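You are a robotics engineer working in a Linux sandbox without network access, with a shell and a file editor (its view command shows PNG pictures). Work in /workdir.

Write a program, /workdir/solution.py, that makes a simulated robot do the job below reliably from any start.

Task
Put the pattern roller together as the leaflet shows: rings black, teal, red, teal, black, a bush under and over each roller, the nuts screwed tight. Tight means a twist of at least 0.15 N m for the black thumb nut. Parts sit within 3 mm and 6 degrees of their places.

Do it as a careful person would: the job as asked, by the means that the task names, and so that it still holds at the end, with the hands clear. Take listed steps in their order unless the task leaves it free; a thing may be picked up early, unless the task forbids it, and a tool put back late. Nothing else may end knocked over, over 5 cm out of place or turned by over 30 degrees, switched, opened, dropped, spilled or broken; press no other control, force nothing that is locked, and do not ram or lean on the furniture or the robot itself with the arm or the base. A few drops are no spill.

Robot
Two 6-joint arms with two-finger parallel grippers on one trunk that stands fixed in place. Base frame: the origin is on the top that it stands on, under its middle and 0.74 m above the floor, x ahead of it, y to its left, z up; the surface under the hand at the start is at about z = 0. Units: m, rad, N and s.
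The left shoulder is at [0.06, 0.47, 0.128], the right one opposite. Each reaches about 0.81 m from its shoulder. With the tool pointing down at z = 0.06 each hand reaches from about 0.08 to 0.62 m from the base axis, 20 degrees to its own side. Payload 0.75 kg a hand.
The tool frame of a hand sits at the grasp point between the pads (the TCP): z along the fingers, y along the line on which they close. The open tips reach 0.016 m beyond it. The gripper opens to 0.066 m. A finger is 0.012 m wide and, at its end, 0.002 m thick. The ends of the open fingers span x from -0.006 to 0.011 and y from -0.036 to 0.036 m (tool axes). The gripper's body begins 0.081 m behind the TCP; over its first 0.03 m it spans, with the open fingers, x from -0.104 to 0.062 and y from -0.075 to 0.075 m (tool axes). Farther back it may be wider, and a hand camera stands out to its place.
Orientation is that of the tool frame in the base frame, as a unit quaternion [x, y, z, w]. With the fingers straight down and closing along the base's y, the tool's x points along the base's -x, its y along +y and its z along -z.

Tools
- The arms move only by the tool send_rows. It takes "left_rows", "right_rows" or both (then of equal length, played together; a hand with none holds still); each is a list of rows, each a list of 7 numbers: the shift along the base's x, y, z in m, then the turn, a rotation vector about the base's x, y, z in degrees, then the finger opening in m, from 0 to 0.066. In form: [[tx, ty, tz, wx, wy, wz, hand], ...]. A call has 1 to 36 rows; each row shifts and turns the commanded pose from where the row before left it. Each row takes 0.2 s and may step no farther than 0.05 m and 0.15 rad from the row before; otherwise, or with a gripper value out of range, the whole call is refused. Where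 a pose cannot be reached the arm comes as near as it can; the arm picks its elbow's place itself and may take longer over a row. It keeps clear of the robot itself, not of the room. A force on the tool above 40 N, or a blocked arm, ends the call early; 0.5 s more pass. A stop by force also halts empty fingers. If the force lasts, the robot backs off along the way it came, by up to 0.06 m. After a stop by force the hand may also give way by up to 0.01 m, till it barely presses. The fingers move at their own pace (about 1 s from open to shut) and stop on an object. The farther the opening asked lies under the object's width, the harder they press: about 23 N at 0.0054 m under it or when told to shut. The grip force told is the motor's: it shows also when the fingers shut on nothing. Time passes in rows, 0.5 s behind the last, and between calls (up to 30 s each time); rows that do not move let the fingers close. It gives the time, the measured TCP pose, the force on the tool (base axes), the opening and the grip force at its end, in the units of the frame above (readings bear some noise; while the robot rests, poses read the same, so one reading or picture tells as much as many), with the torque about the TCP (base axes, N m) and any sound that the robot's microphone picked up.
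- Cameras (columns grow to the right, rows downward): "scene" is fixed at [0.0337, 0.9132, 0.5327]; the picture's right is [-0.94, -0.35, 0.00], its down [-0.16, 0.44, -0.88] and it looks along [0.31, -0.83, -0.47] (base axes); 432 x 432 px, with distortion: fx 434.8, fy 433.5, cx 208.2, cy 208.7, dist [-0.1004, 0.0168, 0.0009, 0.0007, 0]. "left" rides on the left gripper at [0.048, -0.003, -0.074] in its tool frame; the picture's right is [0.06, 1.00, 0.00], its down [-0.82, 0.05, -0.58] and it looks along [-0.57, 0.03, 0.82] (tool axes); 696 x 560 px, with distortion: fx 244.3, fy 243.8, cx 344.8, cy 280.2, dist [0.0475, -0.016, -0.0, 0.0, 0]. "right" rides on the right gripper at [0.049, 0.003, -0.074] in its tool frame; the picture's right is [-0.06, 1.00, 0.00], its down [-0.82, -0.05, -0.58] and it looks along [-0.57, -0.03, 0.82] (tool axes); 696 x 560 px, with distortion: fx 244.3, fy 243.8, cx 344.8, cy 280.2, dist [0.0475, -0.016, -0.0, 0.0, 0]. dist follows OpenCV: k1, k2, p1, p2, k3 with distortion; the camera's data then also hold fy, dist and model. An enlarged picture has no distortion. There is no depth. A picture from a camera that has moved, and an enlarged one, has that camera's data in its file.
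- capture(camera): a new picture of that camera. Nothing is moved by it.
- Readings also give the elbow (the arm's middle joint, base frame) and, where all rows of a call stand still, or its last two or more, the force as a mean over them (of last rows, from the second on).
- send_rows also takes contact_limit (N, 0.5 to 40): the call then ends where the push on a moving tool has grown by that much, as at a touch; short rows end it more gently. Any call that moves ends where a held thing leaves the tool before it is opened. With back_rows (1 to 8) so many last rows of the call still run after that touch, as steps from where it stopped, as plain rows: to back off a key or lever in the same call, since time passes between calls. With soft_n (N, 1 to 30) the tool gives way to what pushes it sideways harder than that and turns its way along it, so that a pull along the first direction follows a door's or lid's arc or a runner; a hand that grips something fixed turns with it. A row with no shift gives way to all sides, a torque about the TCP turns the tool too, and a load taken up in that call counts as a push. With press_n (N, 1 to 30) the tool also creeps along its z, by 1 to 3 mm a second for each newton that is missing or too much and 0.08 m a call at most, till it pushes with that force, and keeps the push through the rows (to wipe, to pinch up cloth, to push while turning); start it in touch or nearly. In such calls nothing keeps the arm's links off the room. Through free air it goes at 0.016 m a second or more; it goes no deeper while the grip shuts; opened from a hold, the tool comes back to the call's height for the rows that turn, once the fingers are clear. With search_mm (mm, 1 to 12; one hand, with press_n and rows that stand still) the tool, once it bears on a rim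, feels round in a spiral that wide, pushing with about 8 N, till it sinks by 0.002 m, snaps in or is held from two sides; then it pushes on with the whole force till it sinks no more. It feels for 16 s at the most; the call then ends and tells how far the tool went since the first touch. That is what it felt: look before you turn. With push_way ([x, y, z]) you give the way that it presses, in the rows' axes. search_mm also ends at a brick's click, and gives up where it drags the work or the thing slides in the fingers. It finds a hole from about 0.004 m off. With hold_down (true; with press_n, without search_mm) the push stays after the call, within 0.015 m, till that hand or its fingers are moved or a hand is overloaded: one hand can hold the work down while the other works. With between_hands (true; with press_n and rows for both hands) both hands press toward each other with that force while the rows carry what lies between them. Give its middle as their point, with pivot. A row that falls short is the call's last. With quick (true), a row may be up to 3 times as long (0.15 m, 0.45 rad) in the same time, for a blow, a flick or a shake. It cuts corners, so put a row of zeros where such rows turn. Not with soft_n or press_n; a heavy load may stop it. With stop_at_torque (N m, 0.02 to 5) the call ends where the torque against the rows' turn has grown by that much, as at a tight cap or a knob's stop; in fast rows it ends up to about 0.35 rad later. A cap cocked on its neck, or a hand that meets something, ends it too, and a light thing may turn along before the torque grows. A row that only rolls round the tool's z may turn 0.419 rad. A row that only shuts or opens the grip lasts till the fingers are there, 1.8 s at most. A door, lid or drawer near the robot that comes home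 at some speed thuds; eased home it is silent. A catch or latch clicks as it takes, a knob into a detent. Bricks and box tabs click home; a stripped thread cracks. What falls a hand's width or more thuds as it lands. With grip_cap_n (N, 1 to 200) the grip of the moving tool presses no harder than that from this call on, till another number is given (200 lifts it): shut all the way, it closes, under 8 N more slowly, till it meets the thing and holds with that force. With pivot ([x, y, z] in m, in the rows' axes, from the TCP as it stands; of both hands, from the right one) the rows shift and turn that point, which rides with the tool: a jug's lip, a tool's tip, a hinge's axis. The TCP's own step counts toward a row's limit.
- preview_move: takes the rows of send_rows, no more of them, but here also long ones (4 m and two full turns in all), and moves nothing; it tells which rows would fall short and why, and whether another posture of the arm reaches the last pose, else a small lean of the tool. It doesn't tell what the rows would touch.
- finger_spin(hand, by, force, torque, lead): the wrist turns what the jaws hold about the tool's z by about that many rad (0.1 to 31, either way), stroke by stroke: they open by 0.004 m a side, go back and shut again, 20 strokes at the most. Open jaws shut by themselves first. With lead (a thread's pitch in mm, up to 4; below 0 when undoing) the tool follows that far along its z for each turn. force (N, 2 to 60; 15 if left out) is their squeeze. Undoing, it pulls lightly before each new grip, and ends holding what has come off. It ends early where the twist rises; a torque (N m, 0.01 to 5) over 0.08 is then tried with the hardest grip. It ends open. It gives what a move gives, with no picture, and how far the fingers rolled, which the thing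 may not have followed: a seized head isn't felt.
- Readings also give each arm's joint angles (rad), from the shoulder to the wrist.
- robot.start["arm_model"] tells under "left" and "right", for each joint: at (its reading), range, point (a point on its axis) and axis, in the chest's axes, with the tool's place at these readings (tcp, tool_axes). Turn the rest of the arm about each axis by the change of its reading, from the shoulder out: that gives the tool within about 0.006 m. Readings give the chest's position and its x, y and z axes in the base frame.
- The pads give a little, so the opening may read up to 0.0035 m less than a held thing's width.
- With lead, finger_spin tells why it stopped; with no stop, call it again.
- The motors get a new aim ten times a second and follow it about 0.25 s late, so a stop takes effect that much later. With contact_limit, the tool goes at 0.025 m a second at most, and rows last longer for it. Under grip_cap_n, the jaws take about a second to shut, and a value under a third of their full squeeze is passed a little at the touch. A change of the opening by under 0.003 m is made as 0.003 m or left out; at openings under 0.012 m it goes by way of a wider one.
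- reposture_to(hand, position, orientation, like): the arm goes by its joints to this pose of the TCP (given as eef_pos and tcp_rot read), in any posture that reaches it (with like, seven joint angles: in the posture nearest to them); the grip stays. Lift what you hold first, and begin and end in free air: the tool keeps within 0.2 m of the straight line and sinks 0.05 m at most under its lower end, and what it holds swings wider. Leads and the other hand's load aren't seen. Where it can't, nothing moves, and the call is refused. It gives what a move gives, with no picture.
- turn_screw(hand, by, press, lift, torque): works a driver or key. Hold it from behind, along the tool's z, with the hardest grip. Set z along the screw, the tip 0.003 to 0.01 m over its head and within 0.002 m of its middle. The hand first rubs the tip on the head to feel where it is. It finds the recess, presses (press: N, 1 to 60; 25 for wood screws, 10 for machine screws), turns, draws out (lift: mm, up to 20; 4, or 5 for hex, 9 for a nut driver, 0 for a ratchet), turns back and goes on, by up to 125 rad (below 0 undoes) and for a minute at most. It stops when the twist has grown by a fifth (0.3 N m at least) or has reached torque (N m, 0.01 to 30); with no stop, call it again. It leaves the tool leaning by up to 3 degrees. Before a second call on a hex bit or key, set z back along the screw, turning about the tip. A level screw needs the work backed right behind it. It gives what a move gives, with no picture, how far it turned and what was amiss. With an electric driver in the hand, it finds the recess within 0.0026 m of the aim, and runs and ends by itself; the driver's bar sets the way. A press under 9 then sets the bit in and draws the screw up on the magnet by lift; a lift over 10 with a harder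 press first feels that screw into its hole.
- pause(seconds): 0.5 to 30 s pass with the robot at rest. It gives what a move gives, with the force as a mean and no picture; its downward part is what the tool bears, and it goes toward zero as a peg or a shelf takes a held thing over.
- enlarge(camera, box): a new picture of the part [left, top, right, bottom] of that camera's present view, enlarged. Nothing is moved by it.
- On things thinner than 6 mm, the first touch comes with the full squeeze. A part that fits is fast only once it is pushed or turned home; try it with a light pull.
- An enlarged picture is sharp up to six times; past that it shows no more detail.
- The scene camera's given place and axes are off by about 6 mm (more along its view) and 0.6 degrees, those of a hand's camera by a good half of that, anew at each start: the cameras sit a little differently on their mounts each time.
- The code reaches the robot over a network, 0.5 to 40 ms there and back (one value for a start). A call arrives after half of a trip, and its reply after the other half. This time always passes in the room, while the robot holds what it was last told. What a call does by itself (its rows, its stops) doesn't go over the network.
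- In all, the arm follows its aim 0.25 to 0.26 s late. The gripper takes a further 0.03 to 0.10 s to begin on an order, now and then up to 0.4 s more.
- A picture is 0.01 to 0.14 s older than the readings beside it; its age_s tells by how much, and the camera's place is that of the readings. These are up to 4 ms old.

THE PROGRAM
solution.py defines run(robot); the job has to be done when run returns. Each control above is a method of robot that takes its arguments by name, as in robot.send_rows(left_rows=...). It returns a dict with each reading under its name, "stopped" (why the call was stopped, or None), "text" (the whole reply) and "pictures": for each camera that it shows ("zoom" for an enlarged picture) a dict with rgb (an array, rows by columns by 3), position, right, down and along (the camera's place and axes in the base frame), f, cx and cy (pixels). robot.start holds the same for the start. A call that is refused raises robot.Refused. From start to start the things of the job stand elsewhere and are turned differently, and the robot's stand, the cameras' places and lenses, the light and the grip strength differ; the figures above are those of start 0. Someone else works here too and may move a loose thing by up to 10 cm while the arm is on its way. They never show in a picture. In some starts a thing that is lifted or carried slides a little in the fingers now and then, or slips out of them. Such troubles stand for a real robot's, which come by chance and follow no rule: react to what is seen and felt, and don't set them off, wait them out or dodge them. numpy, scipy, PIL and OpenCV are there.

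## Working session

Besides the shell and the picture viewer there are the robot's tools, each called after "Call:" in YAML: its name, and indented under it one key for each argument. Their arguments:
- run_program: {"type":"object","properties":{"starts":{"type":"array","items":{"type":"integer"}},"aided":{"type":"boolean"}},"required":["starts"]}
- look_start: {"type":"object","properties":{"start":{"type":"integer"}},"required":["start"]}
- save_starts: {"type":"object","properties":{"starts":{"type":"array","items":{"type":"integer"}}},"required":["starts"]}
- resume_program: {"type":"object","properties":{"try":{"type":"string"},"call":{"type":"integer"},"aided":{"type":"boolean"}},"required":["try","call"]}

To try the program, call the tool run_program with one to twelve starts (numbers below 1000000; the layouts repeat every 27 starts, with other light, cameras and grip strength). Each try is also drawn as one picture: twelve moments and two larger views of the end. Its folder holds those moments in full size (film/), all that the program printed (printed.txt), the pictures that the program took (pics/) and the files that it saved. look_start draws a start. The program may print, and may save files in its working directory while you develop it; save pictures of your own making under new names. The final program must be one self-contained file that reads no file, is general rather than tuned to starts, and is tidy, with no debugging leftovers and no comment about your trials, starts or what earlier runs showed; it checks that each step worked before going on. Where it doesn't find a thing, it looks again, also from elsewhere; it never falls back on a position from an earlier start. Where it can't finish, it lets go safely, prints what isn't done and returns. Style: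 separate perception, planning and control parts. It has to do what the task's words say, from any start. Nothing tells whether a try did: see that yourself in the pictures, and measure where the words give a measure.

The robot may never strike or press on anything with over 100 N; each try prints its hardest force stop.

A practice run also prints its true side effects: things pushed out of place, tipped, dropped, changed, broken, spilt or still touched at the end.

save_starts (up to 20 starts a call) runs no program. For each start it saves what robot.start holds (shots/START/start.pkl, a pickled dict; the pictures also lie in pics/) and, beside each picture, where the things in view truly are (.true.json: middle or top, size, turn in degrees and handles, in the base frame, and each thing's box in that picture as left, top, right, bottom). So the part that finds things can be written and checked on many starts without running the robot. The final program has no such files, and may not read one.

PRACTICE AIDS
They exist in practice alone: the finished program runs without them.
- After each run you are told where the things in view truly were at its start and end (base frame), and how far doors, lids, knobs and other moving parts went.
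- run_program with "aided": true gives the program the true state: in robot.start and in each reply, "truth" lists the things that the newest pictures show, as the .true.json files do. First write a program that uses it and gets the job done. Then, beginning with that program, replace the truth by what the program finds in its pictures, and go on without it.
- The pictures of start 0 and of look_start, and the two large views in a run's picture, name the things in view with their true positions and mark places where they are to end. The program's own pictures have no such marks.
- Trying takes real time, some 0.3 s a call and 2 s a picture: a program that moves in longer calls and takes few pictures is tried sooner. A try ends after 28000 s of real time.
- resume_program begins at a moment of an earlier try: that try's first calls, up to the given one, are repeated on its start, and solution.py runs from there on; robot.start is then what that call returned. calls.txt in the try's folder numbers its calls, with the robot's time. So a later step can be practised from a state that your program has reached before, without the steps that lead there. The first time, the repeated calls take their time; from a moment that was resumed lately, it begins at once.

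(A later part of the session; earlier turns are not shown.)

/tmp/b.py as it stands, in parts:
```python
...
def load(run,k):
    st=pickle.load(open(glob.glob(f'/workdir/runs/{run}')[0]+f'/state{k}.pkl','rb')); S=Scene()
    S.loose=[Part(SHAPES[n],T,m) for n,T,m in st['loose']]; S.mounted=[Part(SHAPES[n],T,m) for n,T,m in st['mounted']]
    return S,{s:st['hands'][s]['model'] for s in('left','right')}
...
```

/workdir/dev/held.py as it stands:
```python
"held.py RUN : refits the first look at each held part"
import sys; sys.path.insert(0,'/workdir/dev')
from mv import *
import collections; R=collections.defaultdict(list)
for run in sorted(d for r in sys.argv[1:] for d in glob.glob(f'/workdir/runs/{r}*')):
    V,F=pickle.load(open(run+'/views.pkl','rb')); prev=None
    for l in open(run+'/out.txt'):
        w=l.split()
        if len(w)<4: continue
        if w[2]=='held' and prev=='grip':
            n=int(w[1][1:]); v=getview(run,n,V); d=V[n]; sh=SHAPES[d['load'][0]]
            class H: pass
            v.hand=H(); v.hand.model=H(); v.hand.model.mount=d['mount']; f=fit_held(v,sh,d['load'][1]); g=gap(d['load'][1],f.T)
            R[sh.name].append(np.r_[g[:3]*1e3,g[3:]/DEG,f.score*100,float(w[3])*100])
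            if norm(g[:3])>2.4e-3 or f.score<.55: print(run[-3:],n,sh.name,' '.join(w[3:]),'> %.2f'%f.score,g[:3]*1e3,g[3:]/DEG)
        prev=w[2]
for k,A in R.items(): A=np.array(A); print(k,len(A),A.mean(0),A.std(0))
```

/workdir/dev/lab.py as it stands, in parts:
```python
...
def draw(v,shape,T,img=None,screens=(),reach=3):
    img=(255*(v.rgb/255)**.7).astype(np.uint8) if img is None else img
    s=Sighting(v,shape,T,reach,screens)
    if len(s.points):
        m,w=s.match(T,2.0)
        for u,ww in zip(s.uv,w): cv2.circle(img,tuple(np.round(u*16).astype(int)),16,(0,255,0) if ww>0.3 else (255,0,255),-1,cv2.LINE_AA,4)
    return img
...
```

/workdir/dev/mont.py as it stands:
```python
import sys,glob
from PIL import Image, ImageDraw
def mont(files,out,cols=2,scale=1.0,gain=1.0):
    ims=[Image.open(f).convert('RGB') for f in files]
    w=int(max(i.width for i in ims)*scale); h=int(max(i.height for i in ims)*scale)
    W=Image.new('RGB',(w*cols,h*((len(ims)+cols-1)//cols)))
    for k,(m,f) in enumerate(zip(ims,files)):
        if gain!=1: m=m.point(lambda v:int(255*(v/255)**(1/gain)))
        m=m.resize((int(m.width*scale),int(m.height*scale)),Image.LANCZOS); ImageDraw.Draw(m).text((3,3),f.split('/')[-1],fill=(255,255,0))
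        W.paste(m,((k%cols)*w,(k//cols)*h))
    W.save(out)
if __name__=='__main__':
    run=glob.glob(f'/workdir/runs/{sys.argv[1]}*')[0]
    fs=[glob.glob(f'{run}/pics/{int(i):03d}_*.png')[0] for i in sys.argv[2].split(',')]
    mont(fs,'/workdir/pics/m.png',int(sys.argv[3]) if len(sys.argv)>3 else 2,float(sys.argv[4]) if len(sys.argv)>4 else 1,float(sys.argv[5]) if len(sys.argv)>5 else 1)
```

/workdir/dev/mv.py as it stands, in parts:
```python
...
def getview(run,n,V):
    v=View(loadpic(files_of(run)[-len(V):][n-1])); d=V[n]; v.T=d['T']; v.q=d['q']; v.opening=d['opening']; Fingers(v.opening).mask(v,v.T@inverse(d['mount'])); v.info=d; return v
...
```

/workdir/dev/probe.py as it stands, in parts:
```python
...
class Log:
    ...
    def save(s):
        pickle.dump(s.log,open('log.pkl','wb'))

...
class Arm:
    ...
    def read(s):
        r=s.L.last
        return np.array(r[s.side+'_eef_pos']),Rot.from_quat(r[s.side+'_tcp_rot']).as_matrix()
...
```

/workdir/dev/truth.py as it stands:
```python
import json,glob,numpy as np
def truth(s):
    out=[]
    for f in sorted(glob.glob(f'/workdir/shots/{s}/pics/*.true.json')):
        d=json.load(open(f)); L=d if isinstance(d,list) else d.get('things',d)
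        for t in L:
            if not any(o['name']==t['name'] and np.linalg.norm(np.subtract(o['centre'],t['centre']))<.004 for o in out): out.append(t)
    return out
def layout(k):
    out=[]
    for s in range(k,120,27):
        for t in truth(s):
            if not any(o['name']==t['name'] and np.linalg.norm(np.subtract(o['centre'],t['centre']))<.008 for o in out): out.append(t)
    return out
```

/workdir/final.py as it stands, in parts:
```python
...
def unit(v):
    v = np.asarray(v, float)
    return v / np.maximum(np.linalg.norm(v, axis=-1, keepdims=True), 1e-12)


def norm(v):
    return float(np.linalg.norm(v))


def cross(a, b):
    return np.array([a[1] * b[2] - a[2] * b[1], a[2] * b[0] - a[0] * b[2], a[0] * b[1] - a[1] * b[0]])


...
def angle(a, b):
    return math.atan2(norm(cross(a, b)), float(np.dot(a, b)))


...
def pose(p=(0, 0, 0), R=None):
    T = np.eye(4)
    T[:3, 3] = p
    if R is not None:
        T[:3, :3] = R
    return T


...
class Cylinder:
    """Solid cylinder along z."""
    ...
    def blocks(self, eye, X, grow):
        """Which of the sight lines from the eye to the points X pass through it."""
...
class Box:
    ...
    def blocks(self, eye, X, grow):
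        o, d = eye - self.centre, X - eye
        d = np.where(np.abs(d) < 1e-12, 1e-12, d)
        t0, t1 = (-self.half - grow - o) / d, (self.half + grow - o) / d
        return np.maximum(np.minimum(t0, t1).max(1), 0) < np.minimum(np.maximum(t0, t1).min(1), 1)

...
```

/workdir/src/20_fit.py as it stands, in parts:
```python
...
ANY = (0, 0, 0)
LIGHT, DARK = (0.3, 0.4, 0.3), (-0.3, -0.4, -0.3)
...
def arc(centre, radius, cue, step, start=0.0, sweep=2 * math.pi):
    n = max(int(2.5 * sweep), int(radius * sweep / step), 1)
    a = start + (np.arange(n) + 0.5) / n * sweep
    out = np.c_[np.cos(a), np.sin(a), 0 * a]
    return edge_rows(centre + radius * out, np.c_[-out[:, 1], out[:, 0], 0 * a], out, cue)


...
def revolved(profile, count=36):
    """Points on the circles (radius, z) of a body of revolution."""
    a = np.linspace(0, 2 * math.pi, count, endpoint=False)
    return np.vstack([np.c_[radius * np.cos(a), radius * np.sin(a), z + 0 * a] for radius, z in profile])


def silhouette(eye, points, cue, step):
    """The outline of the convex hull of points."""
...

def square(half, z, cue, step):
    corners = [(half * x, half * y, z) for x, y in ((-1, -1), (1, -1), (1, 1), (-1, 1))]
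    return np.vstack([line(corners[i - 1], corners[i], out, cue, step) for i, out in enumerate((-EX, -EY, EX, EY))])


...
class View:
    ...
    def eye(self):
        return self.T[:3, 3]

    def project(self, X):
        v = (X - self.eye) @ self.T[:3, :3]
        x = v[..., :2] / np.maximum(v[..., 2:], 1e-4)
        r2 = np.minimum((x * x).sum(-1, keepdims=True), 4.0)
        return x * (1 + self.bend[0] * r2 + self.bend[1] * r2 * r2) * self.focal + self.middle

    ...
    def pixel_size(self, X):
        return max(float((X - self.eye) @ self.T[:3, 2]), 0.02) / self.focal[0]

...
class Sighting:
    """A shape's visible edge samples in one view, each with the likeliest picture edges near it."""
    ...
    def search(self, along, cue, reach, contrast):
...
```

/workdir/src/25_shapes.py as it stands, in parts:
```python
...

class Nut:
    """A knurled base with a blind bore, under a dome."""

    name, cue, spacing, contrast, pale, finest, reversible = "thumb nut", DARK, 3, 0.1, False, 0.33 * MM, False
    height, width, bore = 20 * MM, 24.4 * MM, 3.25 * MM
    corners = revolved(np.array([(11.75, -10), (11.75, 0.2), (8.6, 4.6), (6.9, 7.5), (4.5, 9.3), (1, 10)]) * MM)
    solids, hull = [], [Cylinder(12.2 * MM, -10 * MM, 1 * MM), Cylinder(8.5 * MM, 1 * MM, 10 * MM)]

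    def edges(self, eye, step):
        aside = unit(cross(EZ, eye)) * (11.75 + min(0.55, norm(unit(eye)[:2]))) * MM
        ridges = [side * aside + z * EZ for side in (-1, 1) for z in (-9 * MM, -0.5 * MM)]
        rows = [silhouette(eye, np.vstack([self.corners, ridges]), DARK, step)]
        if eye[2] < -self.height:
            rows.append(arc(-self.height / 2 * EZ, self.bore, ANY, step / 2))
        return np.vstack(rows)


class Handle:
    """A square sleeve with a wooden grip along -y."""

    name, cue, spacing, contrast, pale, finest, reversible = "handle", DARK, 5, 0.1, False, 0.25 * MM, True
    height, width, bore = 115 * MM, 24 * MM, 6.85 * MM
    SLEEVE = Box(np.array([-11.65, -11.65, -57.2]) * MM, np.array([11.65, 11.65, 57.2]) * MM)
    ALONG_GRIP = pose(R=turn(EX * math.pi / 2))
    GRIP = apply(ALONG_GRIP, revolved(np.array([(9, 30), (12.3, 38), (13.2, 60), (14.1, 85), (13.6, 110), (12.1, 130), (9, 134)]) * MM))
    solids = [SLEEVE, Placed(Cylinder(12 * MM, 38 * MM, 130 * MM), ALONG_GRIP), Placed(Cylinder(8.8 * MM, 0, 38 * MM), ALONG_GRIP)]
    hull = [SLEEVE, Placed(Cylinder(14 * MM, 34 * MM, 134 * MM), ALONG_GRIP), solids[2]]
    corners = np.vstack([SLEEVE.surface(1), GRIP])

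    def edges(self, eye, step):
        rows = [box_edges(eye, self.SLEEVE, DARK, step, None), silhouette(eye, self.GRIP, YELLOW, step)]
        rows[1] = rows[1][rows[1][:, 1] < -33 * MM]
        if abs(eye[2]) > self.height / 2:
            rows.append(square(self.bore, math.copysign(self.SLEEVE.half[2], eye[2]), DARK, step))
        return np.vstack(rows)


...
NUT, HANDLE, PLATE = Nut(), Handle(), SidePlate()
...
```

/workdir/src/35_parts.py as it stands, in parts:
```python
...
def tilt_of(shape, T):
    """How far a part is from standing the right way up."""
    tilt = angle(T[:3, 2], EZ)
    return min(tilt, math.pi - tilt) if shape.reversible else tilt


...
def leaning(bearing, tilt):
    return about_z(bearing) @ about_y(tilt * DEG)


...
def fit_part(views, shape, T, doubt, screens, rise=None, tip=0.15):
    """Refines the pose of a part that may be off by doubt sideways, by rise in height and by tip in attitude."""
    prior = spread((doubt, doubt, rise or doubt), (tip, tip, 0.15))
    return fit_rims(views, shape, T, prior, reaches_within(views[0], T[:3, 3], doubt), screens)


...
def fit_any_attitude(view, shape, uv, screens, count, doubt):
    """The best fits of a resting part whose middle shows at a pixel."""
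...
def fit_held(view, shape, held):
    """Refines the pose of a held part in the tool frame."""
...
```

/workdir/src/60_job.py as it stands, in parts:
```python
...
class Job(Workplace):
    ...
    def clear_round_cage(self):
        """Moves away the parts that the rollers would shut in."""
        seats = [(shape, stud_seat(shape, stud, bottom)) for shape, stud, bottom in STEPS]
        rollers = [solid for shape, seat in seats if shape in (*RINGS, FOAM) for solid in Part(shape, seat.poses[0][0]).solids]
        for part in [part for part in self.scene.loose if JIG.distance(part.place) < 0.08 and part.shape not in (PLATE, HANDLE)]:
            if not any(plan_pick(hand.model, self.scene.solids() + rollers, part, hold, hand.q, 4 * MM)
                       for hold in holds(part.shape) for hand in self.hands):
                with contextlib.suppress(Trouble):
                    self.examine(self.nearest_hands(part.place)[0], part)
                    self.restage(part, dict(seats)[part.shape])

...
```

```bash
cd /workdir; sed -i 's/plan_pick(hand.model, self.scene.solids() + rollers, part, hold, hand.q, 4 \* MM)/plan_pick(hand.model, self.scene.solids() + rollers, part, hold, hand.q, 5 * MM)/' src/60_job.py; cat > /tmp/h.py <<'E'
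import sys; sys.path.insert(0,'/workdir/dev')
from mv import *
run='/workdir/runs/029_start138'; V,F=pickle.load(open(run+'/views.pkl','rb')); ims=[]
for n in (143,145,151,206,208,210):
    v=getview(run,n,V); u=v.project(np.array([-.202,-.186,.011])).astype(int); g=(255*np.clip(v.rgb/110,0,1)**.8).astype(np.uint8)
    best=max((x for k,x in F[n].items() if k[0]=='thumb nut'),key=lambda x:x[0]); g2=draw(v,NUT,v.T@best[2],g.copy())
    c=lambda g: cv2.resize(np.pad(g,((90,90),(90,90),(0,0)))[u[1]+20:u[1]+160,u[0]+20:u[0]+160],(280,280))
    ims.append(np.vstack([c(g),c(g2)])); print(n,v.rgb[u[1],u[0]],v.rgb[u[1]+55,u[0]-55],v.pixel_size(np.array([-.202,-.186,.011]))*1e3)
Image.fromarray(np.vstack([np.hstack(ims[:3]),np.hstack(ims[3:])])).save('pics/m.png')
E
python /tmp/h.py; python - <<'E'
import sys; sys.path.insert(0,'/workdir/dev')
from truth import layout
print([t for t in layout(3) if 'nut' in t['name']])
E
```

```text
143 [39 35 33] [68 60 53] 0.3298099366465165
145 [57 52 50] [107  94  82] 0.3157227257267968
151 [59 57 57] [100  88  75] 0.3171050996681584
206 [48 47 43] [105  90  78] 0.32460319256496944
208 [50 46 45] [85 75 69] 0.32943278170017853
210 [26 24 23] [119 103  90] 0.3178826154617068
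[{'name': 'black thumb nut', 'centre': [0.475, -0.319, 0.024], 'size': [0.024, 0.024, 0.02], 'yaw': -79.0, 'tilt': 0, 'foot_top_z': [0.014, 0.034]}, {'name': 'black thumb nut', 'centre': [0.196, -0.255, 0.024], 'size': [0.024, 0.024, 0.02], 'yaw': -68.0, 'tilt': 0, 'foot_top_z': [0.014, 0.034]}, {'name': 'black thumb nut', 'centre': [0.129, -0.147, 0.012], 'size': [0.024, 0.024, 0.02], 'yaw': -140.0, 'tilt': 90, 'foot_top_z': [-0.003, 0.026]}]
```

View /workdir/pics/m.png

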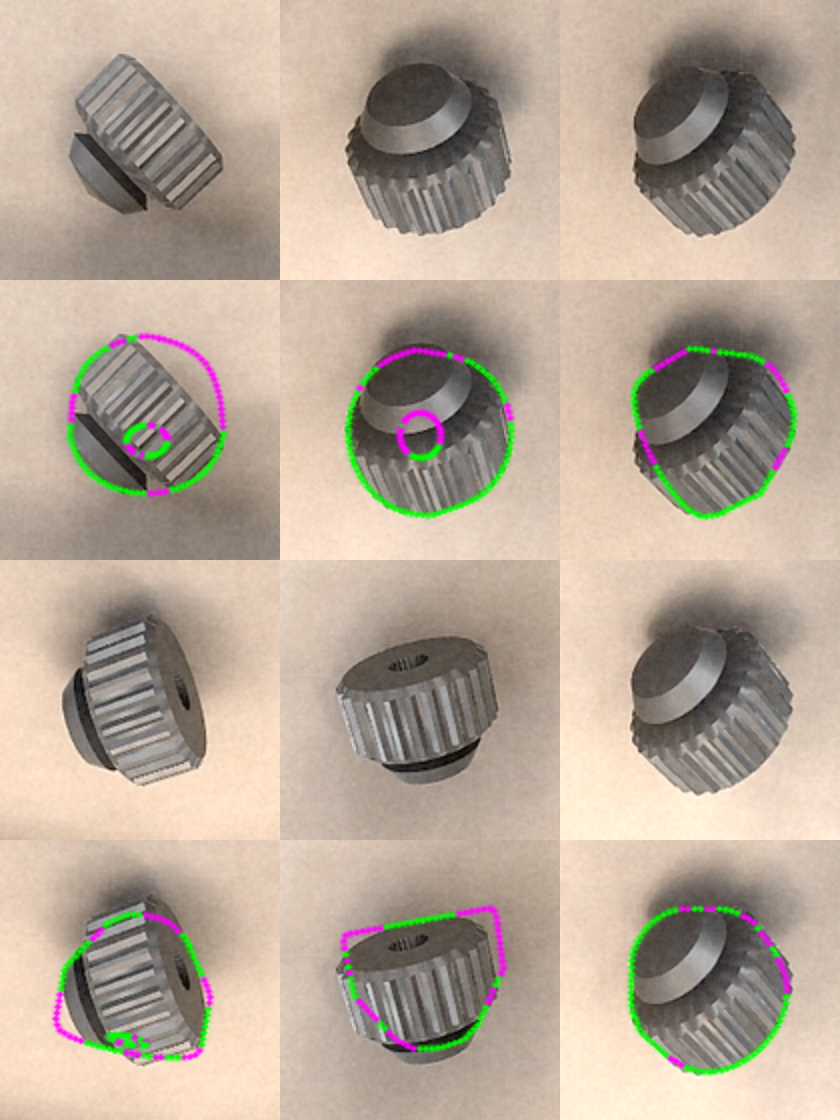

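```bash
cd /workdir; cat > /tmp/h.py <<'E'
import sys; sys.path.insert(0,'/workdir/dev')
from mv import *
ims=[]
for r in ('138','142','144','148','150','155','159'):
    run='/workdir/runs/029_start'+r; V,F=pickle.load(open(run+'/views.pkl','rb')); got=[]
    L=[l.split() for l in open(run+'/out.txt') if 'examine thumb' in l]; ns=[int(w[1][1:]) for w in L]
    ns=sorted(ns,key=lambda n:-tilt_of(NUT,V[n]['T']@max((x for k,x in F[n].items() if k[0]=='thumb nut'),key=lambda x:x[0])[2]))
    for n in [ns[0],ns[1],ns[-1],ns[-2]]:
        v=getview(run,n,V); best=max((x for k,x in F[n].items() if k[0]=='thumb nut'),key=lambda x:x[0])
        u=v.project((v.T@best[2])[:3,3]).astype(int); g=np.pad(v.rgb,((90,90),(90,90),(0,0)))[u[1]+30:u[1]+150,u[0]+30:u[0]+150]
        g=(255*np.clip(g/(2.5*np.median(g[45:75,45:75])),0,1)**.8).astype(np.uint8); got.append(cv2.resize(g,(200,200)))
    ims.append(np.vstack(got))
Image.fromarray(np.hstack(ims)).save('pics/m.png')
E
python /tmp/h.py
```

```text
(no output)
```

View /workdir/pics/m.png

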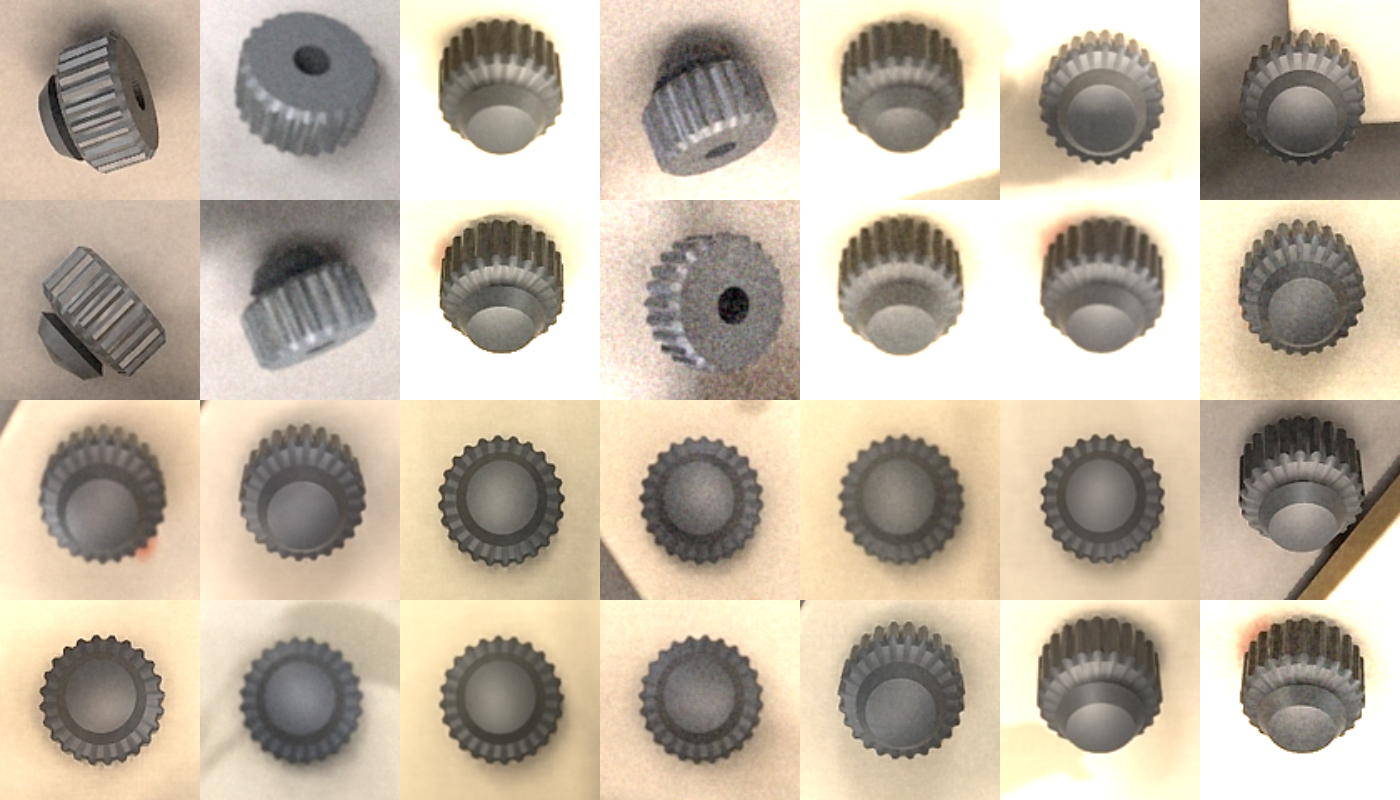

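```bash
cd /workdir; cat > /tmp/h.py <<'E'
import sys; sys.path.insert(0,'/workdir/dev')
from mv import *
run='/workdir/runs/029_start138'; V,F=pickle.load(open(run+'/views.pkl','rb'))
ns=[int(l.split()[1][1:]) for l in open(run+'/out.txt') if 'examine thumb' in l]; ns=[n for n in ns if 140<n<211]
c=np.array([-.201,-.187,.0135]); 
for n in ns: print(n,(V[n]['T'][:3,3]-c)*1e3)
ims=[]
for n in (143,149):
    v=getview(run,n,V); z=unit(c-v.eye); x=unit(cross(z,EX)); y=cross(z,x)
    g=(np.arange(700)-350)*.05*MM; X=c+g[None,:,None]*x+g[:,None,None]*y; uv=v.project(X).astype(np.float32)
    im=cv2.remap(v.rgb,uv[...,0],uv[...,1],cv2.INTER_CUBIC); im=(255*np.clip(im/90,0,1)**.8).astype(np.uint8)
    im[::100,::4]=(255,0,0); im[::4,::100]=(255,0,0); ims.append(im)
Image.fromarray(np.hstack(ims)).save('pics/m.png')
E
python /tmp/h.py
```

```text
143 [  8.    7.2 142.2]
145 [ 41.1 -85.7 105.1]
149 [  8.5   5.6 141.4]
151 [  9.3 -95.3 104.2]
153 [-99.  -25.5 104.4]
156 [  8.8   7.7 140. ]
158 [ 41.9 -85.7 103.4]
162 [  9.9   5.3 142.5]
164 [  7.7 -95.3 103.1]
166 [-99.8 -24.4 103.6]
169 [  9.2   6.2 142.3]
171 [ 10.2 -96.8 105.6]
175 [ 10.1   6.4 140.6]
177 [  9.8 -96.  103.9]
179 [-99.4 -26.7 104.1]
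182 [ 10.2   7.9 141.4]
184 [ 40.3 -86.4 105.5]
188 [ 10.1   6.1 141.5]
190 [  8.5 -95.4 104.1]
192 [-98.5 -25.  104.9]
195 [ 10.5   4.9 143.9]
197 [  8.2 -95.7 104. ]
201 [  8.5   6.2 141.3]
203 [ 10.2 -93.7 105.7]
206 [-95.8 -28.7 102. ]
208 [-23.6  45.3 135.2]
210 [ 11.4 -95.2 102.7]
```

View /workdir/pics/m.png

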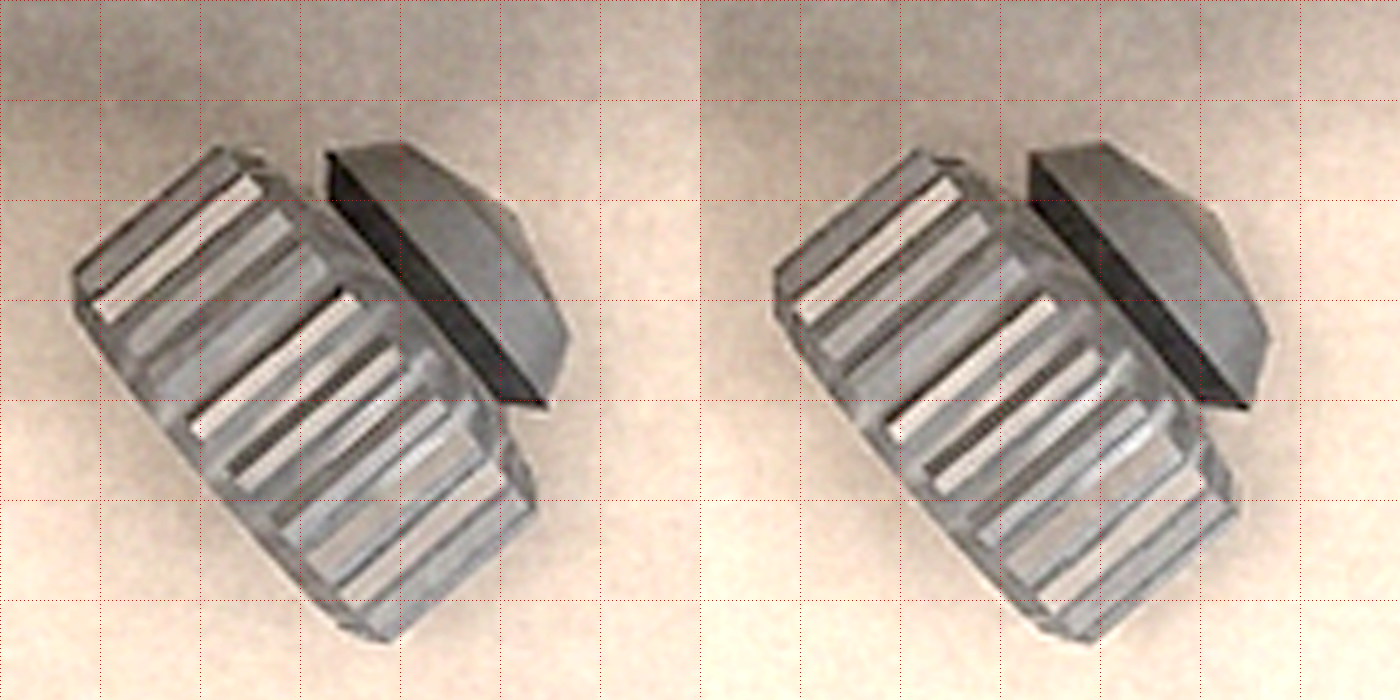

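```bash
cd /workdir; cat > /tmp/h.py <<'E'
import sys; sys.path.insert(0,'/workdir/dev')
from mv import *
for r in ('138','142','144','148','150','155','159'):
    run='/workdir/runs/029_start'+r; V,F=pickle.load(open(run+'/views.pkl','rb'))
    L=[l.split() for l in open(run+'/out.txt') if 'examine thumb' in l]; ns=[int(w[1][1:]) for w in L]
    if r=='138': ns=[n for n in ns if n<154 or n>205]
    for n in ns:
        v=getview(run,n,V); best=max((x for k,x in F[n].items() if k[0]=='thumb nut'),key=lambda x:x[0]); T=v.T@best[2]
        fits=fit_any_attitude(v,NUT,v.project(T[:3,3]),[],12,3*MM)
        ax=fits[0].T[:3,2]; rival=next((f for f in fits if angle(f.T[:3,2],ax)>.5),None)
        print(r,n,'was %.2f t%.0f'%(best[0],tilt_of(NUT,T)/DEG),'> %.2f t%.0f b%.0f'%(fits[0].score,tilt_of(NUT,fits[0].T)/DEG,math.atan2(ax[1],ax[0])/DEG),fits[0].T[:3,3]*1e3,rival and 'rival %.2f t%.0f'%(rival.score,tilt_of(NUT,rival.T)/DEG))
E
python - <<'E'
p='/workdir/src/25_shapes.py'; s=open(p).read()
a=s.index('class Nut:'); b=s.index('class Handle:')
s=s[:a]+'''class Nut:
    """A knurled base with a blind bore, under a conical cap."""

    name, cue, spacing, contrast, pale, finest, reversible = "thumb nut", DARK, 3, 0.1, False, 0.33 * MM, False
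    height, width, bore = 20 * MM, 24.4 * MM, 3.25 * MM
    BASE = revolved(np.array([(10, -10), (11.7, -8.8), (11.7, 1.1), (10, 2.2), (6.8, 3.2)]) * MM)
    CAP = revolved(np.array([(6.8, 3.2), (8.5, 4.8), (6.4, 8.1), (0.1, 10)]) * MM)
    CORES = [Cylinder(11.2 * MM, -9.5 * MM, 1.7 * MM), Cylinder(7.2 * MM, 2 * MM, 7.5 * MM)]
    corners = np.vstack([BASE, CAP])
    solids, hull = [], [Cylinder(12.2 * MM, -10 * MM, 2 * MM), Cylinder(8.5 * MM, 2 * MM, 10 * MM)]

    def edges(self, eye, step):
        aside = unit(cross(EZ, eye)) * (11.7 + min(0.5, norm(unit(eye)[:2]))) * MM
        ridges = [side * aside + z * EZ for side in (-1, 1) for z in (-8.8 * MM, 1.1 * MM)]
        rows = []
        for points, other in zip((np.vstack([self.BASE, ridges]), self.CAP), self.CORES[::-1]):
            outline = silhouette(eye, points, DARK, step)
            rows.append(outline[~other.blocks(eye, 2 * outline[:, :3] - eye, 0.4 * MM)])
        if eye[2] < -self.height:
            rows.append(arc(-self.height / 2 * EZ, self.bore, ANY, step / 2))
        return np.vstack(rows)


'''+s[b:]
open(p,'w').write(s)
E
python /tmp/h.py; python dev/held.py 029 | grep nut
```

```text
138 106 was 0.74 t6 > 0.71 t2 b-117 [-134.2 -295.6   26.6] rival 0.64 t44
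138 108 was 0.81 t6 > 0.87 t1 b-113 [-132.4 -295.3   26.6] rival 0.74 t79
138 117 was 0.46 t140 > 0.45 t144 b137 [-204.3 -183.8   10.8] rival 0.41 t146
138 119 was 0.49 t131 > 0.83 t91 b-50 [-199.4 -188.    14.4] rival 0.57 t79
138 121 was 0.48 t101 > 0.62 t78 b-94 [-203.4 -189.9   13.1] rival 0.57 t2
138 123 was 0.76 t5 > 0.75 t2 b124 [ 144.4 -359.4   27.6] rival 0.53 t139
138 125 was 0.80 t5 > 0.88 t0 b53 [ 144.5 -361.    27. ] rival 0.62 t100
138 131 was 0.78 t5 > 0.78 t5 b-67 [-119.5  -40.4   26.2] rival 0.50 t135
138 133 was 0.80 t6 > 0.88 t1 b130 [-119.6  -40.    25.3] rival 0.60 t99
138 143 was 0.40 t136 > 0.49 t99 b-143 [-204.5 -187.1   13.4] rival 0.42 t141
138 145 was 0.50 t136 > 0.84 t90 b-50 [-200.6 -189.4   13.9] rival 0.65 t75
138 149 was 0.43 t99 > 0.41 t142 b179 [-205.  -185.3    9.7] rival 0.39 t128
138 151 was 0.54 t94 > 0.83 t90 b-50 [-201.2 -189.4   13.8] rival 0.58 t80
138 153 was 0.39 t93 > 0.50 t83 b-59 [-202.  -187.    10.5] rival 0.45 t82
138 206 was 0.48 t146 > 0.48 t149 b174 [-200.6 -186.     9.4] rival 0.44 t135
138 208 was 0.47 t74 > 0.46 t80 b61 [-200.2 -184.4   11.4] rival 0.45 t130
138 210 was 0.57 t79 > 0.81 t91 b-49 [-200.8 -189.4   13.9] rival 0.61 t85
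138 216 was 0.79 t2 > 0.76 t1 b-119 [-123.1  -38.1   26.7] rival 0.63 t69
138 218 was 0.81 t6 > 0.88 t1 b164 [-123.   -38.4   25.3] rival 0.79 t78
142 121 was 0.79 t2 > 0.78 t2 b-161 [  88.2 -398.7   26. ] rival 0.44 t69
142 123 was 0.80 t5 > 0.87 t1 b-32 [  88.6 -399.6   25.1] rival 0.70 t80
142 130 was 0.71 t3 > 0.71 t4 b26 [ -42.4 -193.3   26.2] rival 0.47 t141
142 132 was 0.78 t6 > 0.84 t1 b-110 [ -42.4 -194.2   25. ] rival 0.53 t99
142 138 was 0.77 t2 > 0.78 t7 b-66 [-120.3  -39.7   26.8] rival 0.50 t135
142 140 was 0.81 t5 > 0.88 t1 b105 [-121.2  -39.6   26.2] rival 0.60 t100
142 147 was 0.75 t140 > 0.76 t144 b-142 [ 226.3 -319.2   12.5] rival 0.52 t66
142 149 was 0.52 t140 > 0.55 t146 b-141 [ 226.  -318.1   10.5] rival 0.36 t95
142 155 was 0.65 t79 > 0.69 t85 b-62 [ 116.5 -277.4   26. ] rival 0.42 t147
142 157 was 0.68 t84 > 0.77 t84 b-62 [ 117.2 -276.7   26. ] rival 0.36 t82
142 163 was 0.78 t4 > 0.77 t7 b-70 [-122.7  -41.2   26.4] rival 0.51 t135
142 165 was 0.80 t5 > 0.88 t1 b149 [-123.5  -40.8   25.7] rival 0.77 t81
144 106 was 0.82 t3 > 0.80 t2 b46 [ -90.6 -125.6   26.9] rival 0.50 t137
144 108 was 0.80 t5 > 0.84 t0 b122 [ -90.9 -126.5   25.6] rival 0.59 t101
144 115 was 0.81 t3 > 0.79 t2 b-103 [ -20.6 -327.2   26.6] rival 0.47 t72
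144 117 was 0.83 t5 > 0.89 t0 b-5 [ -20.  -327.9   25.4] rival 0.57 t100
144 123 was 0.78 t3 > 0.76 t2 b-29 [-116.3  -40.    27. ] rival 0.52 t137
144 125 was 0.81 t6 > 0.92 t0 b106 [-117.1  -40.2   26.6] rival 0.64 t100
144 132 was 0.81 t2 > 0.80 t2 b-18 [ 124.6 -367.    26.7] rival 0.51 t136
144 134 was 0.82 t6 > 0.91 t1 b100 [ 123.5 -366.6   25.3] rival 0.58 t99
144 140 was 0.77 t1 > 0.77 t0 b-134 [-118.8  -41.6   27. ] rival 0.51 t135
144 142 was 0.81 t6 > 0.90 t0 b85 [-119.9  -41.8   26.5] rival 0.62 t100
148 106 was 0.81 t4 > 0.79 t3 b90 [ -83.6 -203.1   26.5] rival 0.49 t73
148 108 was 0.82 t6 > 0.90 t0 b-119 [ -84.5 -203.4   25.4] rival 0.59 t99
148 119 was 0.79 t4 > 0.78 t1 b-60 [ 162.1 -399.6   27. ] rival 0.50 t135
148 121 was 0.79 t5 > 0.84 t0 b149 [ 163.3 -400.6   26.3] rival 0.71 t80
148 127 was 0.79 t7 > 0.77 t5 b-74 [-118.8  -40.2   27.6] rival 0.54 t133
148 129 was 0.80 t5 > 0.90 t0 b-6 [-119.4  -40.9   26.2] rival 0.62 t100
148 140 was 0.69 t141 > 0.68 t145 b-150 [ -12.4 -476.7   11.8] rival 0.40 t140
148 142 was 0.70 t143 > 0.72 t145 b-147 [ -13.7 -477.5   10.8] rival 0.54 t108
148 148 was 0.69 t92 > 0.84 t91 b75 [ 140.3 -323.3   26.5] rival 0.44 t143
148 150 was 0.79 t90 > 0.81 t90 b74 [ 140.  -322.8   26.8] rival 0.46 t91
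148 156 was 0.79 t6 > 0.78 t6 b-59 [-120.4  -41.8   27. ] rival 0.55 t152
148 158 was 0.81 t5 > 0.90 t0 b121 [-121.6  -42.1   26.4] rival 0.80 t79
150 110 was 0.65 t4 > 0.65 t1 b-116 [-139.2 -203.6   26.4] rival 0.52 t39
150 112 was 0.69 t4 > 0.78 t1 b-30 [-137.8 -203.3   26. ] rival 0.49 t99
150 118 was 0.79 t4 > 0.78 t3 b-33 [ -16.9 -292.1   26.1] rival 0.46 t72
150 120 was 0.84 t6 > 0.88 t1 b-31 [ -16. -293.   26.] rival 0.76 t79
150 129 was 0.81 t7 > 0.90 t0 b-126 [ -55.1 -123.7   25.1] rival 0.58 t99
150 131 was 0.79 t6 > 0.77 t1 b-66 [ -55.3 -124.6   26.3] rival 0.46 t135
150 140 was 0.80 t3 > 0.77 t2 b-4 [ 101.9 -295.9   26.6] rival 0.44 t74
150 142 was 0.80 t6 > 0.90 t0 b-153 [ 101.1 -295.6   25.3] rival 0.75 t78
150 148 was 0.78 t4 > 0.79 t8 b-66 [-120.4  -40.3   27.4] rival 0.52 t134
150 150 was 0.79 t5 > 0.90 t1 b138 [-121.7  -41.    26.4] rival 0.79 t80
155 108 was 0.80 t4 > 0.77 t2 b-67 [-119.4 -265.6   26.5] rival 0.47 t73
155 110 was 0.83 t6 > 0.90 t1 b-65 [-118.  -265.2   26. ] rival 0.62 t100
155 121 was 0.80 t5 > 0.77 t1 b125 [-57.8 -71.7  27.1] rival 0.52 t138
155 123 was 0.79 t6 > 0.84 t1 b106 [-58.1 -72.7  26.4] rival 0.59 t100
155 129 was 0.80 t5 > 0.80 t6 b-64 [-119.8  -38.8   26.2] rival 0.51 t153
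155 131 was 0.81 t5 > 0.89 t1 b118 [-120.   -38.7   25.4] rival 0.58 t143
155 140 was 0.78 t6 > 0.77 t6 b-17 [ 143.8 -391.3   27.1] rival 0.54 t135
155 142 was 0.77 t4 > 0.88 t1 b-87 [ 143.8 -390.3   26.1] rival 0.59 t99
155 148 was 0.82 t5 > 0.82 t5 b-49 [-117.7  -39.8   26.4] rival 0.51 t149
155 150 was 0.84 t6 > 0.89 t1 b166 [-118.   -39.6   25.4] rival 0.58 t141
159 109 was 0.75 t6 > 0.74 t3 b-115 [-106.3 -153.2   27.3] rival 0.51 t137
159 111 was 0.81 t6 > 0.89 t0 b-168 [-107.5 -152.6   26.1] rival 0.61 t100
159 120 was 0.59 t3 > 0.56 t7 b-75 [-162.8 -211.3   13. ] rival 0.43 t138
159 122 was 0.62 t1 > 0.72 t2 b-51 [-163.8 -209.8   12.1] rival 0.52 t101
159 128 was 0.79 t5 > 0.78 t6 b-55 [-119.   -38.    26.9] rival 0.55 t154
159 130 was 0.78 t4 > 0.90 t1 b154 [-120.2  -38.6   26.1] rival 0.59 t100
159 141 was 0.62 t9 > 0.57 t4 b-25 [ 175.9 -438.2   26.6] rival 0.53 t45
159 143 was 0.76 t4 > 0.85 t0 b7 [ 176.1 -436.3   27.3] rival 0.57 t100
159 149 was 0.80 t6 > 0.79 t5 b-56 [-117.8  -38.5   27.4] rival 0.54 t132
159 151 was 0.77 t3 > 0.90 t0 b139 [-118.5  -39.4   26.3] rival 0.59 t100
138 220 thumb nut 0.87 40 [-1.5 0.2 2.1] [ 0.2 0.2 -0.2] > 0.89 [-1.3  0.2  2.1] [-0.1  2.9 -0.3]
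thumb nut 37 [-0.4  0.   1.5  0.2  2.9 -0.  85.1 84.6] [0.7 0.1 0.5 0.4 2.5 0.2 7.2 5.4]
```

```bash
cd /workdir; cat > /tmp/h2.py <<'E'
import sys; sys.path.insert(0,'/workdir/dev')
from mv import *
run='/workdir/runs/029_start138'; V,F=pickle.load(open(run+'/views.pkl','rb'))
T=pose((-.2007,-.1894,.0139),leaning(-50*DEG,90))
for n in (117,121,143,149,153,206,208):
    v=getview(run,n,V); f=fit_part([v],NUT,T,2*MM,[],tip=.08); v.trust_cues=False; g=fit_part([v],NUT,T,2*MM,[],tip=.08); print(n,'%.2f %.2f'%(f.score,g.score),gap(T,f.T)[:3]*1e3)
ims=[]
for r,n in (('138',220),('144',136),('150',122),('159',113),('138',222),('150',124),('150',116),('150',135)):
    run='/workdir/runs/029_start'+r; V,F=pickle.load(open(run+'/views.pkl','rb')); v=getview(run,n,V); d=V[n]
    class H: pass
    v.hand=H(); v.hand.model=H(); v.hand.model.mount=d['mount']; f=fit_held(v,NUT,d['load'][1]); g=gap(d['load'][1],f.T); print(r,n,'%.2f'%f.score,f.count,g[:3]*1e3,g[3:]/DEG,f.T[:3,3]*1e3,f.T[:3,2]*57)
    v.T=d['mount']; u=v.project(f.T[:3,3]).astype(int); g=(255*np.clip(v.rgb/130,0,1)**.7).astype(np.uint8); c=lambda g: cv2.resize(np.pad(g,((90,90),(90,90),(0,0)))[u[1]+35:u[1]+145,u[0]+35:u[0]+145],(330,330),interpolation=cv2.INTER_CUBIC)
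    im=c(g); s=Sighting(v,NUT,f.T,3,())
    for w in s.uv: cv2.circle(im,tuple(np.round(((w-u+55+.5)*3-.5)*16).astype(int)),24,(255,0,255),-1,cv2.LINE_AA,4)
    ims.append(im)
Image.fromarray(np.vstack([np.hstack(ims[:4]),np.hstack(ims[4:])])).save('pics/m.png')
E
python /tmp/h2.py
```

```text
117 0.69 0.76 [-0.4  2.  -1.1]
121 0.85 0.86 [-0.3 -0.4  0.3]
143 0.81 0.81 [ 0.1  1.7 -0.3]
149 0.84 0.84 [ 0.   1.7 -0.6]
153 0.75 0.77 [-0.7  1.2 -1. ]
206 0.71 0.74 [-0.3  1.  -1.1]
208 0.74 0.75 [ 0.2  1.3 -0.8]
138 220 0.89 29 [-1.3  0.2  2.1] [-0.1  2.9 -0.3] [-1.7  0.2  9.3] [ -2.8  -0.2 -56.9]
144 136 0.92 36 [-0.8 -0.2  1.4] [-0.2  4.3  0.2] [ 0.3 -0.2  9.6] [-13.9  -0.3 -55.3]
150 122 0.88 29 [ 0.1 -0.2  2.3] [-0.   4.2  0.4] [ 0.1 -0.2 10.5] [ -4.   -0.3 -56.9]
159 113 0.84 29 [-0.7  0.   2. ] [-0.1  4.8 -0.1] [-0.6  0.  10.2] [ -4.8  -0.1 -56.8]
138 222 0.38 50 [ 0.8  0.  -0.1] [-0.6 -0.7 -0.1] [-1.1  0.2  9.2] [  0.5  -0.5 -57. ]
150 124 0.61 48 [ 0.9  0.3 -0.9] [ 0.4 -0.8 -0.4] [0.8 0.2 9.7] [ -0.4   1.2 -57. ]
150 116 0.66 63 [ 0.8  0.2 -0.1] [ 0.7 -1.4 -0.2] [2.1 0.3 8.4] [  1.7   1.4 -57. ]
150 135 0.68 49 [ 0.5  0.1 -0.4] [ 0.4  2.8 -0.1] [ 1.1  0.3 12.3] [ -3.4  -0.9 -56.9]
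```

View /workdir/pics/m.png

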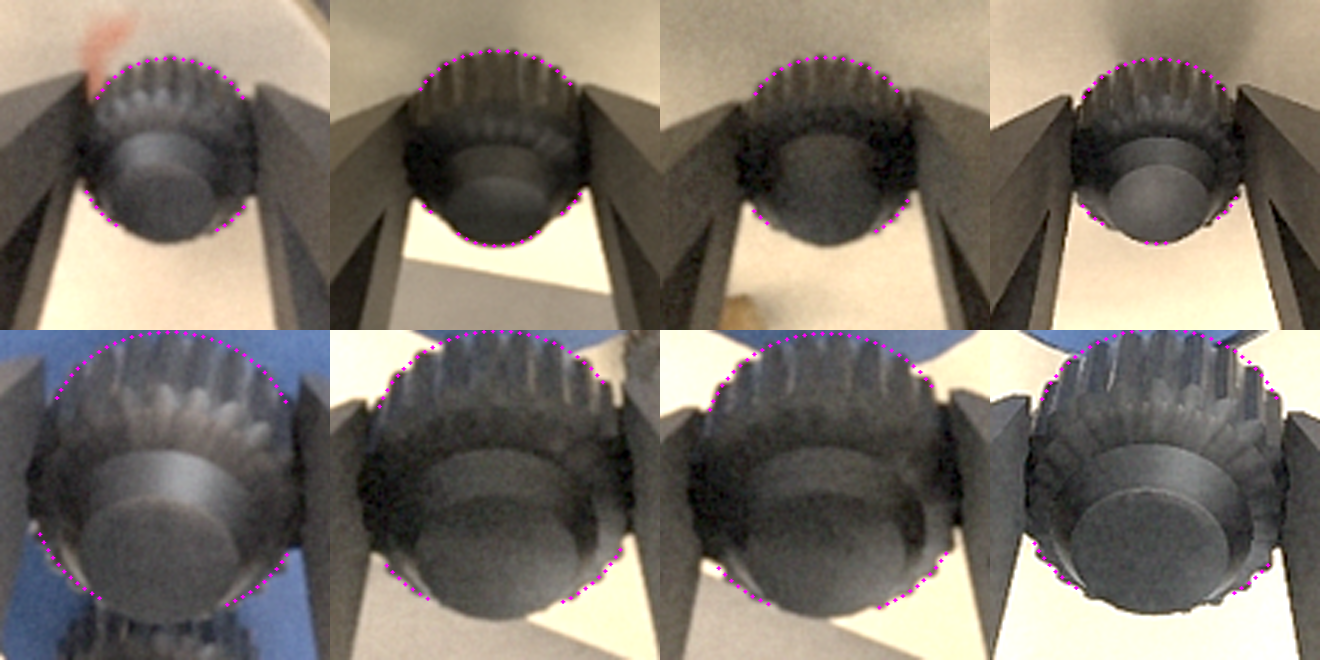

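```bash
cd /workdir; python - <<'E'
p='/workdir/src/25_shapes.py'; s=open(p).read()
a=s.index('        rows = []\n        for points, other in zip'); b=s.index('        if eye[2] < -self.height:')
s=s[:a]+'''        base, cap = silhouette(eye, np.vstack([self.BASE, ridges]), DARK, step), silhouette(eye, self.CAP, DARK, step)
        rows = [outside(base, cap), outside(cap, base)]
        if step < 1.3 * MM and unit(eye)[2] > 0.6:
            bearing = math.atan2(eye[1], eye[0])
            rows += [arc(z * MM * EZ, radius * MM, ANY, step, bearing - 1, 2) for radius, z in ((8.5, 4.8), (6.4, 8.1))]
'''+s[b:]
s=s.replace("    CORES = [Cylinder(11.2 * MM, -9.5 * MM, 1.7 * MM), Cylinder(7.2 * MM, 2 * MM, 7.5 * MM)]\n","")
open(p,'w').write(s)
p='/workdir/src/20_fit.py'; s=open(p).read()
s=s.replace('''def square(half''','''def outside(rows, outline):
    """The edge samples that show outside a silhouette."""
    return rows[(rows[:, :3] @ outline[:, 6:9].T - (outline[:, :3] * outline[:, 6:9]).sum(1)).max(1) > 0]


def square(half''')
open(p,'w').write(s)
E
python /tmp/h2.py; python dev/held.py 029 | grep nut;  python /tmp/h.py > /tmp/h.out; head -20 /tmp/h.out; python - <<'E'
import re,numpy as np
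R=[(float(m[1]),float(m[2]),float(m[3]),float(m[4]),float(m[5])) for l in open('/tmp/h.out') for m in [re.search(r'was (\S+) t\d+ > (\S+) t(\d+) .* (\S+)\] rival (\S+)',l)] if m]
R=np.array(R); u=R[:,2]<15; print(R[u].mean(0),R[u].std(0),R[u,1].min(),(R[u,1]-R[u,4]).min()); print(R[~u][-8:])
E
```

```text
117 0.69 0.76 [-0.4  2.  -1.1]
121 0.85 0.86 [-0.3 -0.4  0.3]
143 0.83 0.83 [0.  1.8 0. ]
149 0.84 0.85 [-0.   1.8 -0.1]
153 0.76 0.77 [-0.8  1.2 -1. ]
206 0.72 0.74 [-0.3  1.  -1.1]
208 0.75 0.75 [ 0.1  1.3 -0.8]
138 220 0.78 64 [-1.5  0.1  2.3] [-1.7  4.9 -0.1] [-1.9  0.1  9.6] [ -4.8  -1.8 -56.8]
144 136 0.81 65 [-0.9 -0.1  1.5] [-0.3  6.   0.2] [ 0.2 -0.1  9.7] [-15.6  -0.4 -54.8]
150 122 0.76 64 [-0.1 -0.1  2.4] [0.9 5.5 0.2] [-0.  -0.1 10.7] [ -5.2   0.6 -56.8]
159 113 0.86 62 [-0.9  0.   2.2] [-0.4  5.5 -0. ] [-0.7  0.  10.4] [ -5.5  -0.4 -56.7]
138 222 0.40 101 [ 0.3 -0.1  0.1] [-2.4  6.1  0.2] [-1.7  0.1  9.4] [ -6.2  -2.3 -56.6]
150 124 0.65 99 [ 0.4  0.2 -0.7] [-0.2  4.  -0.2] [0.2 0.  9.9] [ -5.2   0.6 -56.8]
150 116 0.64 97 [-0.1  0.   0.3] [-0.2  4.3  0. ] [1.3 0.1 8.9] [ -4.    0.5 -56.9]
150 135 0.67 101 [ 0.2 -0.2 -0.2] [-1.5  4.6  0.3] [ 0.8  0.1 12.5] [ -5.2  -2.8 -56.7]
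138 220 thumb nut 0.87 40 [-1.5 0.2 2.1] [ 0.2 0.2 -0.2] > 0.78 [-1.5  0.1  2.3] [-1.7  4.9 -0.1]
142 125 thumb nut 0.88 40 [-0.9 -0.1 2.2] [ 0.5 -0.2 0.2] > 0.77 [-0.8 -0.1  2.4] [ 0.3  3.9 -0.1]
144 119 thumb nut 0.90 41 [-2.3 -0.1 2.1] [ 0.5 -1.6 0.1] > 0.81 [-1.9 -0.   1.7] [ 0.4  4.2 -0.1]
155 112 thumb nut 0.86 42 [-1.9 0. 1.5] [ 0.2 0.8 -0.1] > 0.80 [-1.9 -0.   1.7] [-0.5  5.8 -0. ]
thumb nut 37 [-0.5  0.   1.6 -0.2  4.3 -0.  78.9 84.6] [0.8 0.1 0.6 1.2 2.7 0.2 6.4 5.4]
138 106 was 0.74 t6 > 0.74 t0 b-175 [-134.2 -295.4   27.1] rival 0.51 t137
138 108 was 0.81 t6 > 0.80 t0 b-18 [-132.3 -295.3   26.7] rival 0.63 t72
138 117 was 0.46 t140 > 0.45 t150 b-176 [-205.2 -185.    10.3] rival 0.38 t89
138 119 was 0.49 t131 > 0.83 t91 b-50 [-199.4 -188.    14.3] rival 0.56 t83
138 121 was 0.48 t101 > 0.56 t6 b-164 [-203.6 -184.9   14.7] rival 0.55 t77
138 123 was 0.76 t5 > 0.77 t1 b155 [ 144.4 -359.4   27.3] rival 0.55 t139
138 125 was 0.80 t5 > 0.84 t0 b179 [ 144.5 -361.    27.1] rival 0.62 t100
138 131 was 0.78 t5 > 0.74 t0 b-78 [-119.8  -39.8   26.9] rival 0.50 t135
138 133 was 0.80 t6 > 0.78 t1 b99 [-119.5  -40.    25.2] rival 0.60 t99
138 143 was 0.40 t136 > 0.49 t99 b-143 [-204.5 -187.1   13.4] rival 0.42 t141
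138 145 was 0.50 t136 > 0.86 t90 b-50 [-200.7 -189.3   13.8] rival 0.56 t76
138 149 was 0.43 t99 > 0.41 t142 b179 [-205.  -185.3    9.7] rival 0.38 t94
138 151 was 0.54 t94 > 0.55 t79 b-141 [-205.5 -188.8   14.5] rival 0.50 t81
138 153 was 0.39 t93 > 0.49 t83 b-59 [-201.9 -187.    10.5] rival 0.44 t82
138 206 was 0.48 t146 > 0.48 t148 b174 [-200.6 -186.     9.4] rival 0.44 t135
138 208 was 0.47 t74 > 0.46 t80 b61 [-200.2 -184.4   11.5] rival 0.46 t130
138 210 was 0.57 t79 > 0.81 t90 b-50 [-200.8 -189.4   13.8] rival 0.52 t147
138 216 was 0.79 t2 > 0.74 t0 b-13 [-123.   -38.    26.8] rival 0.61 t69
138 218 was 0.81 t6 > 0.79 t0 b107 [-122.9  -38.4   25.2] rival 0.62 t74
142 121 was 0.79 t2 > 0.75 t0 b-104 [  88.3 -398.7   26.3] rival 0.43 t68
[ 0.77786885  0.76819672  0.39344262 25.7704918   0.5595082 ] [0.062728   0.05394315 0.85466298 2.92526273 0.0602842 ] 0.56 0.010000000000000009
[[  0.47   0.46  80.    11.5    0.46]
 [  0.57   0.81  90.    13.8    0.52]
 [  0.75   0.75 144.    12.1    0.53]
 [  0.52   0.54 146.    10.5    0.37]
 [  0.69   0.68 145.    11.8    0.4 ]
 [  0.7    0.72 145.    10.8    0.56]
 [  0.69   0.83  91.    26.5    0.44]
 [  0.79   0.82  91.    26.8    0.44]]
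```

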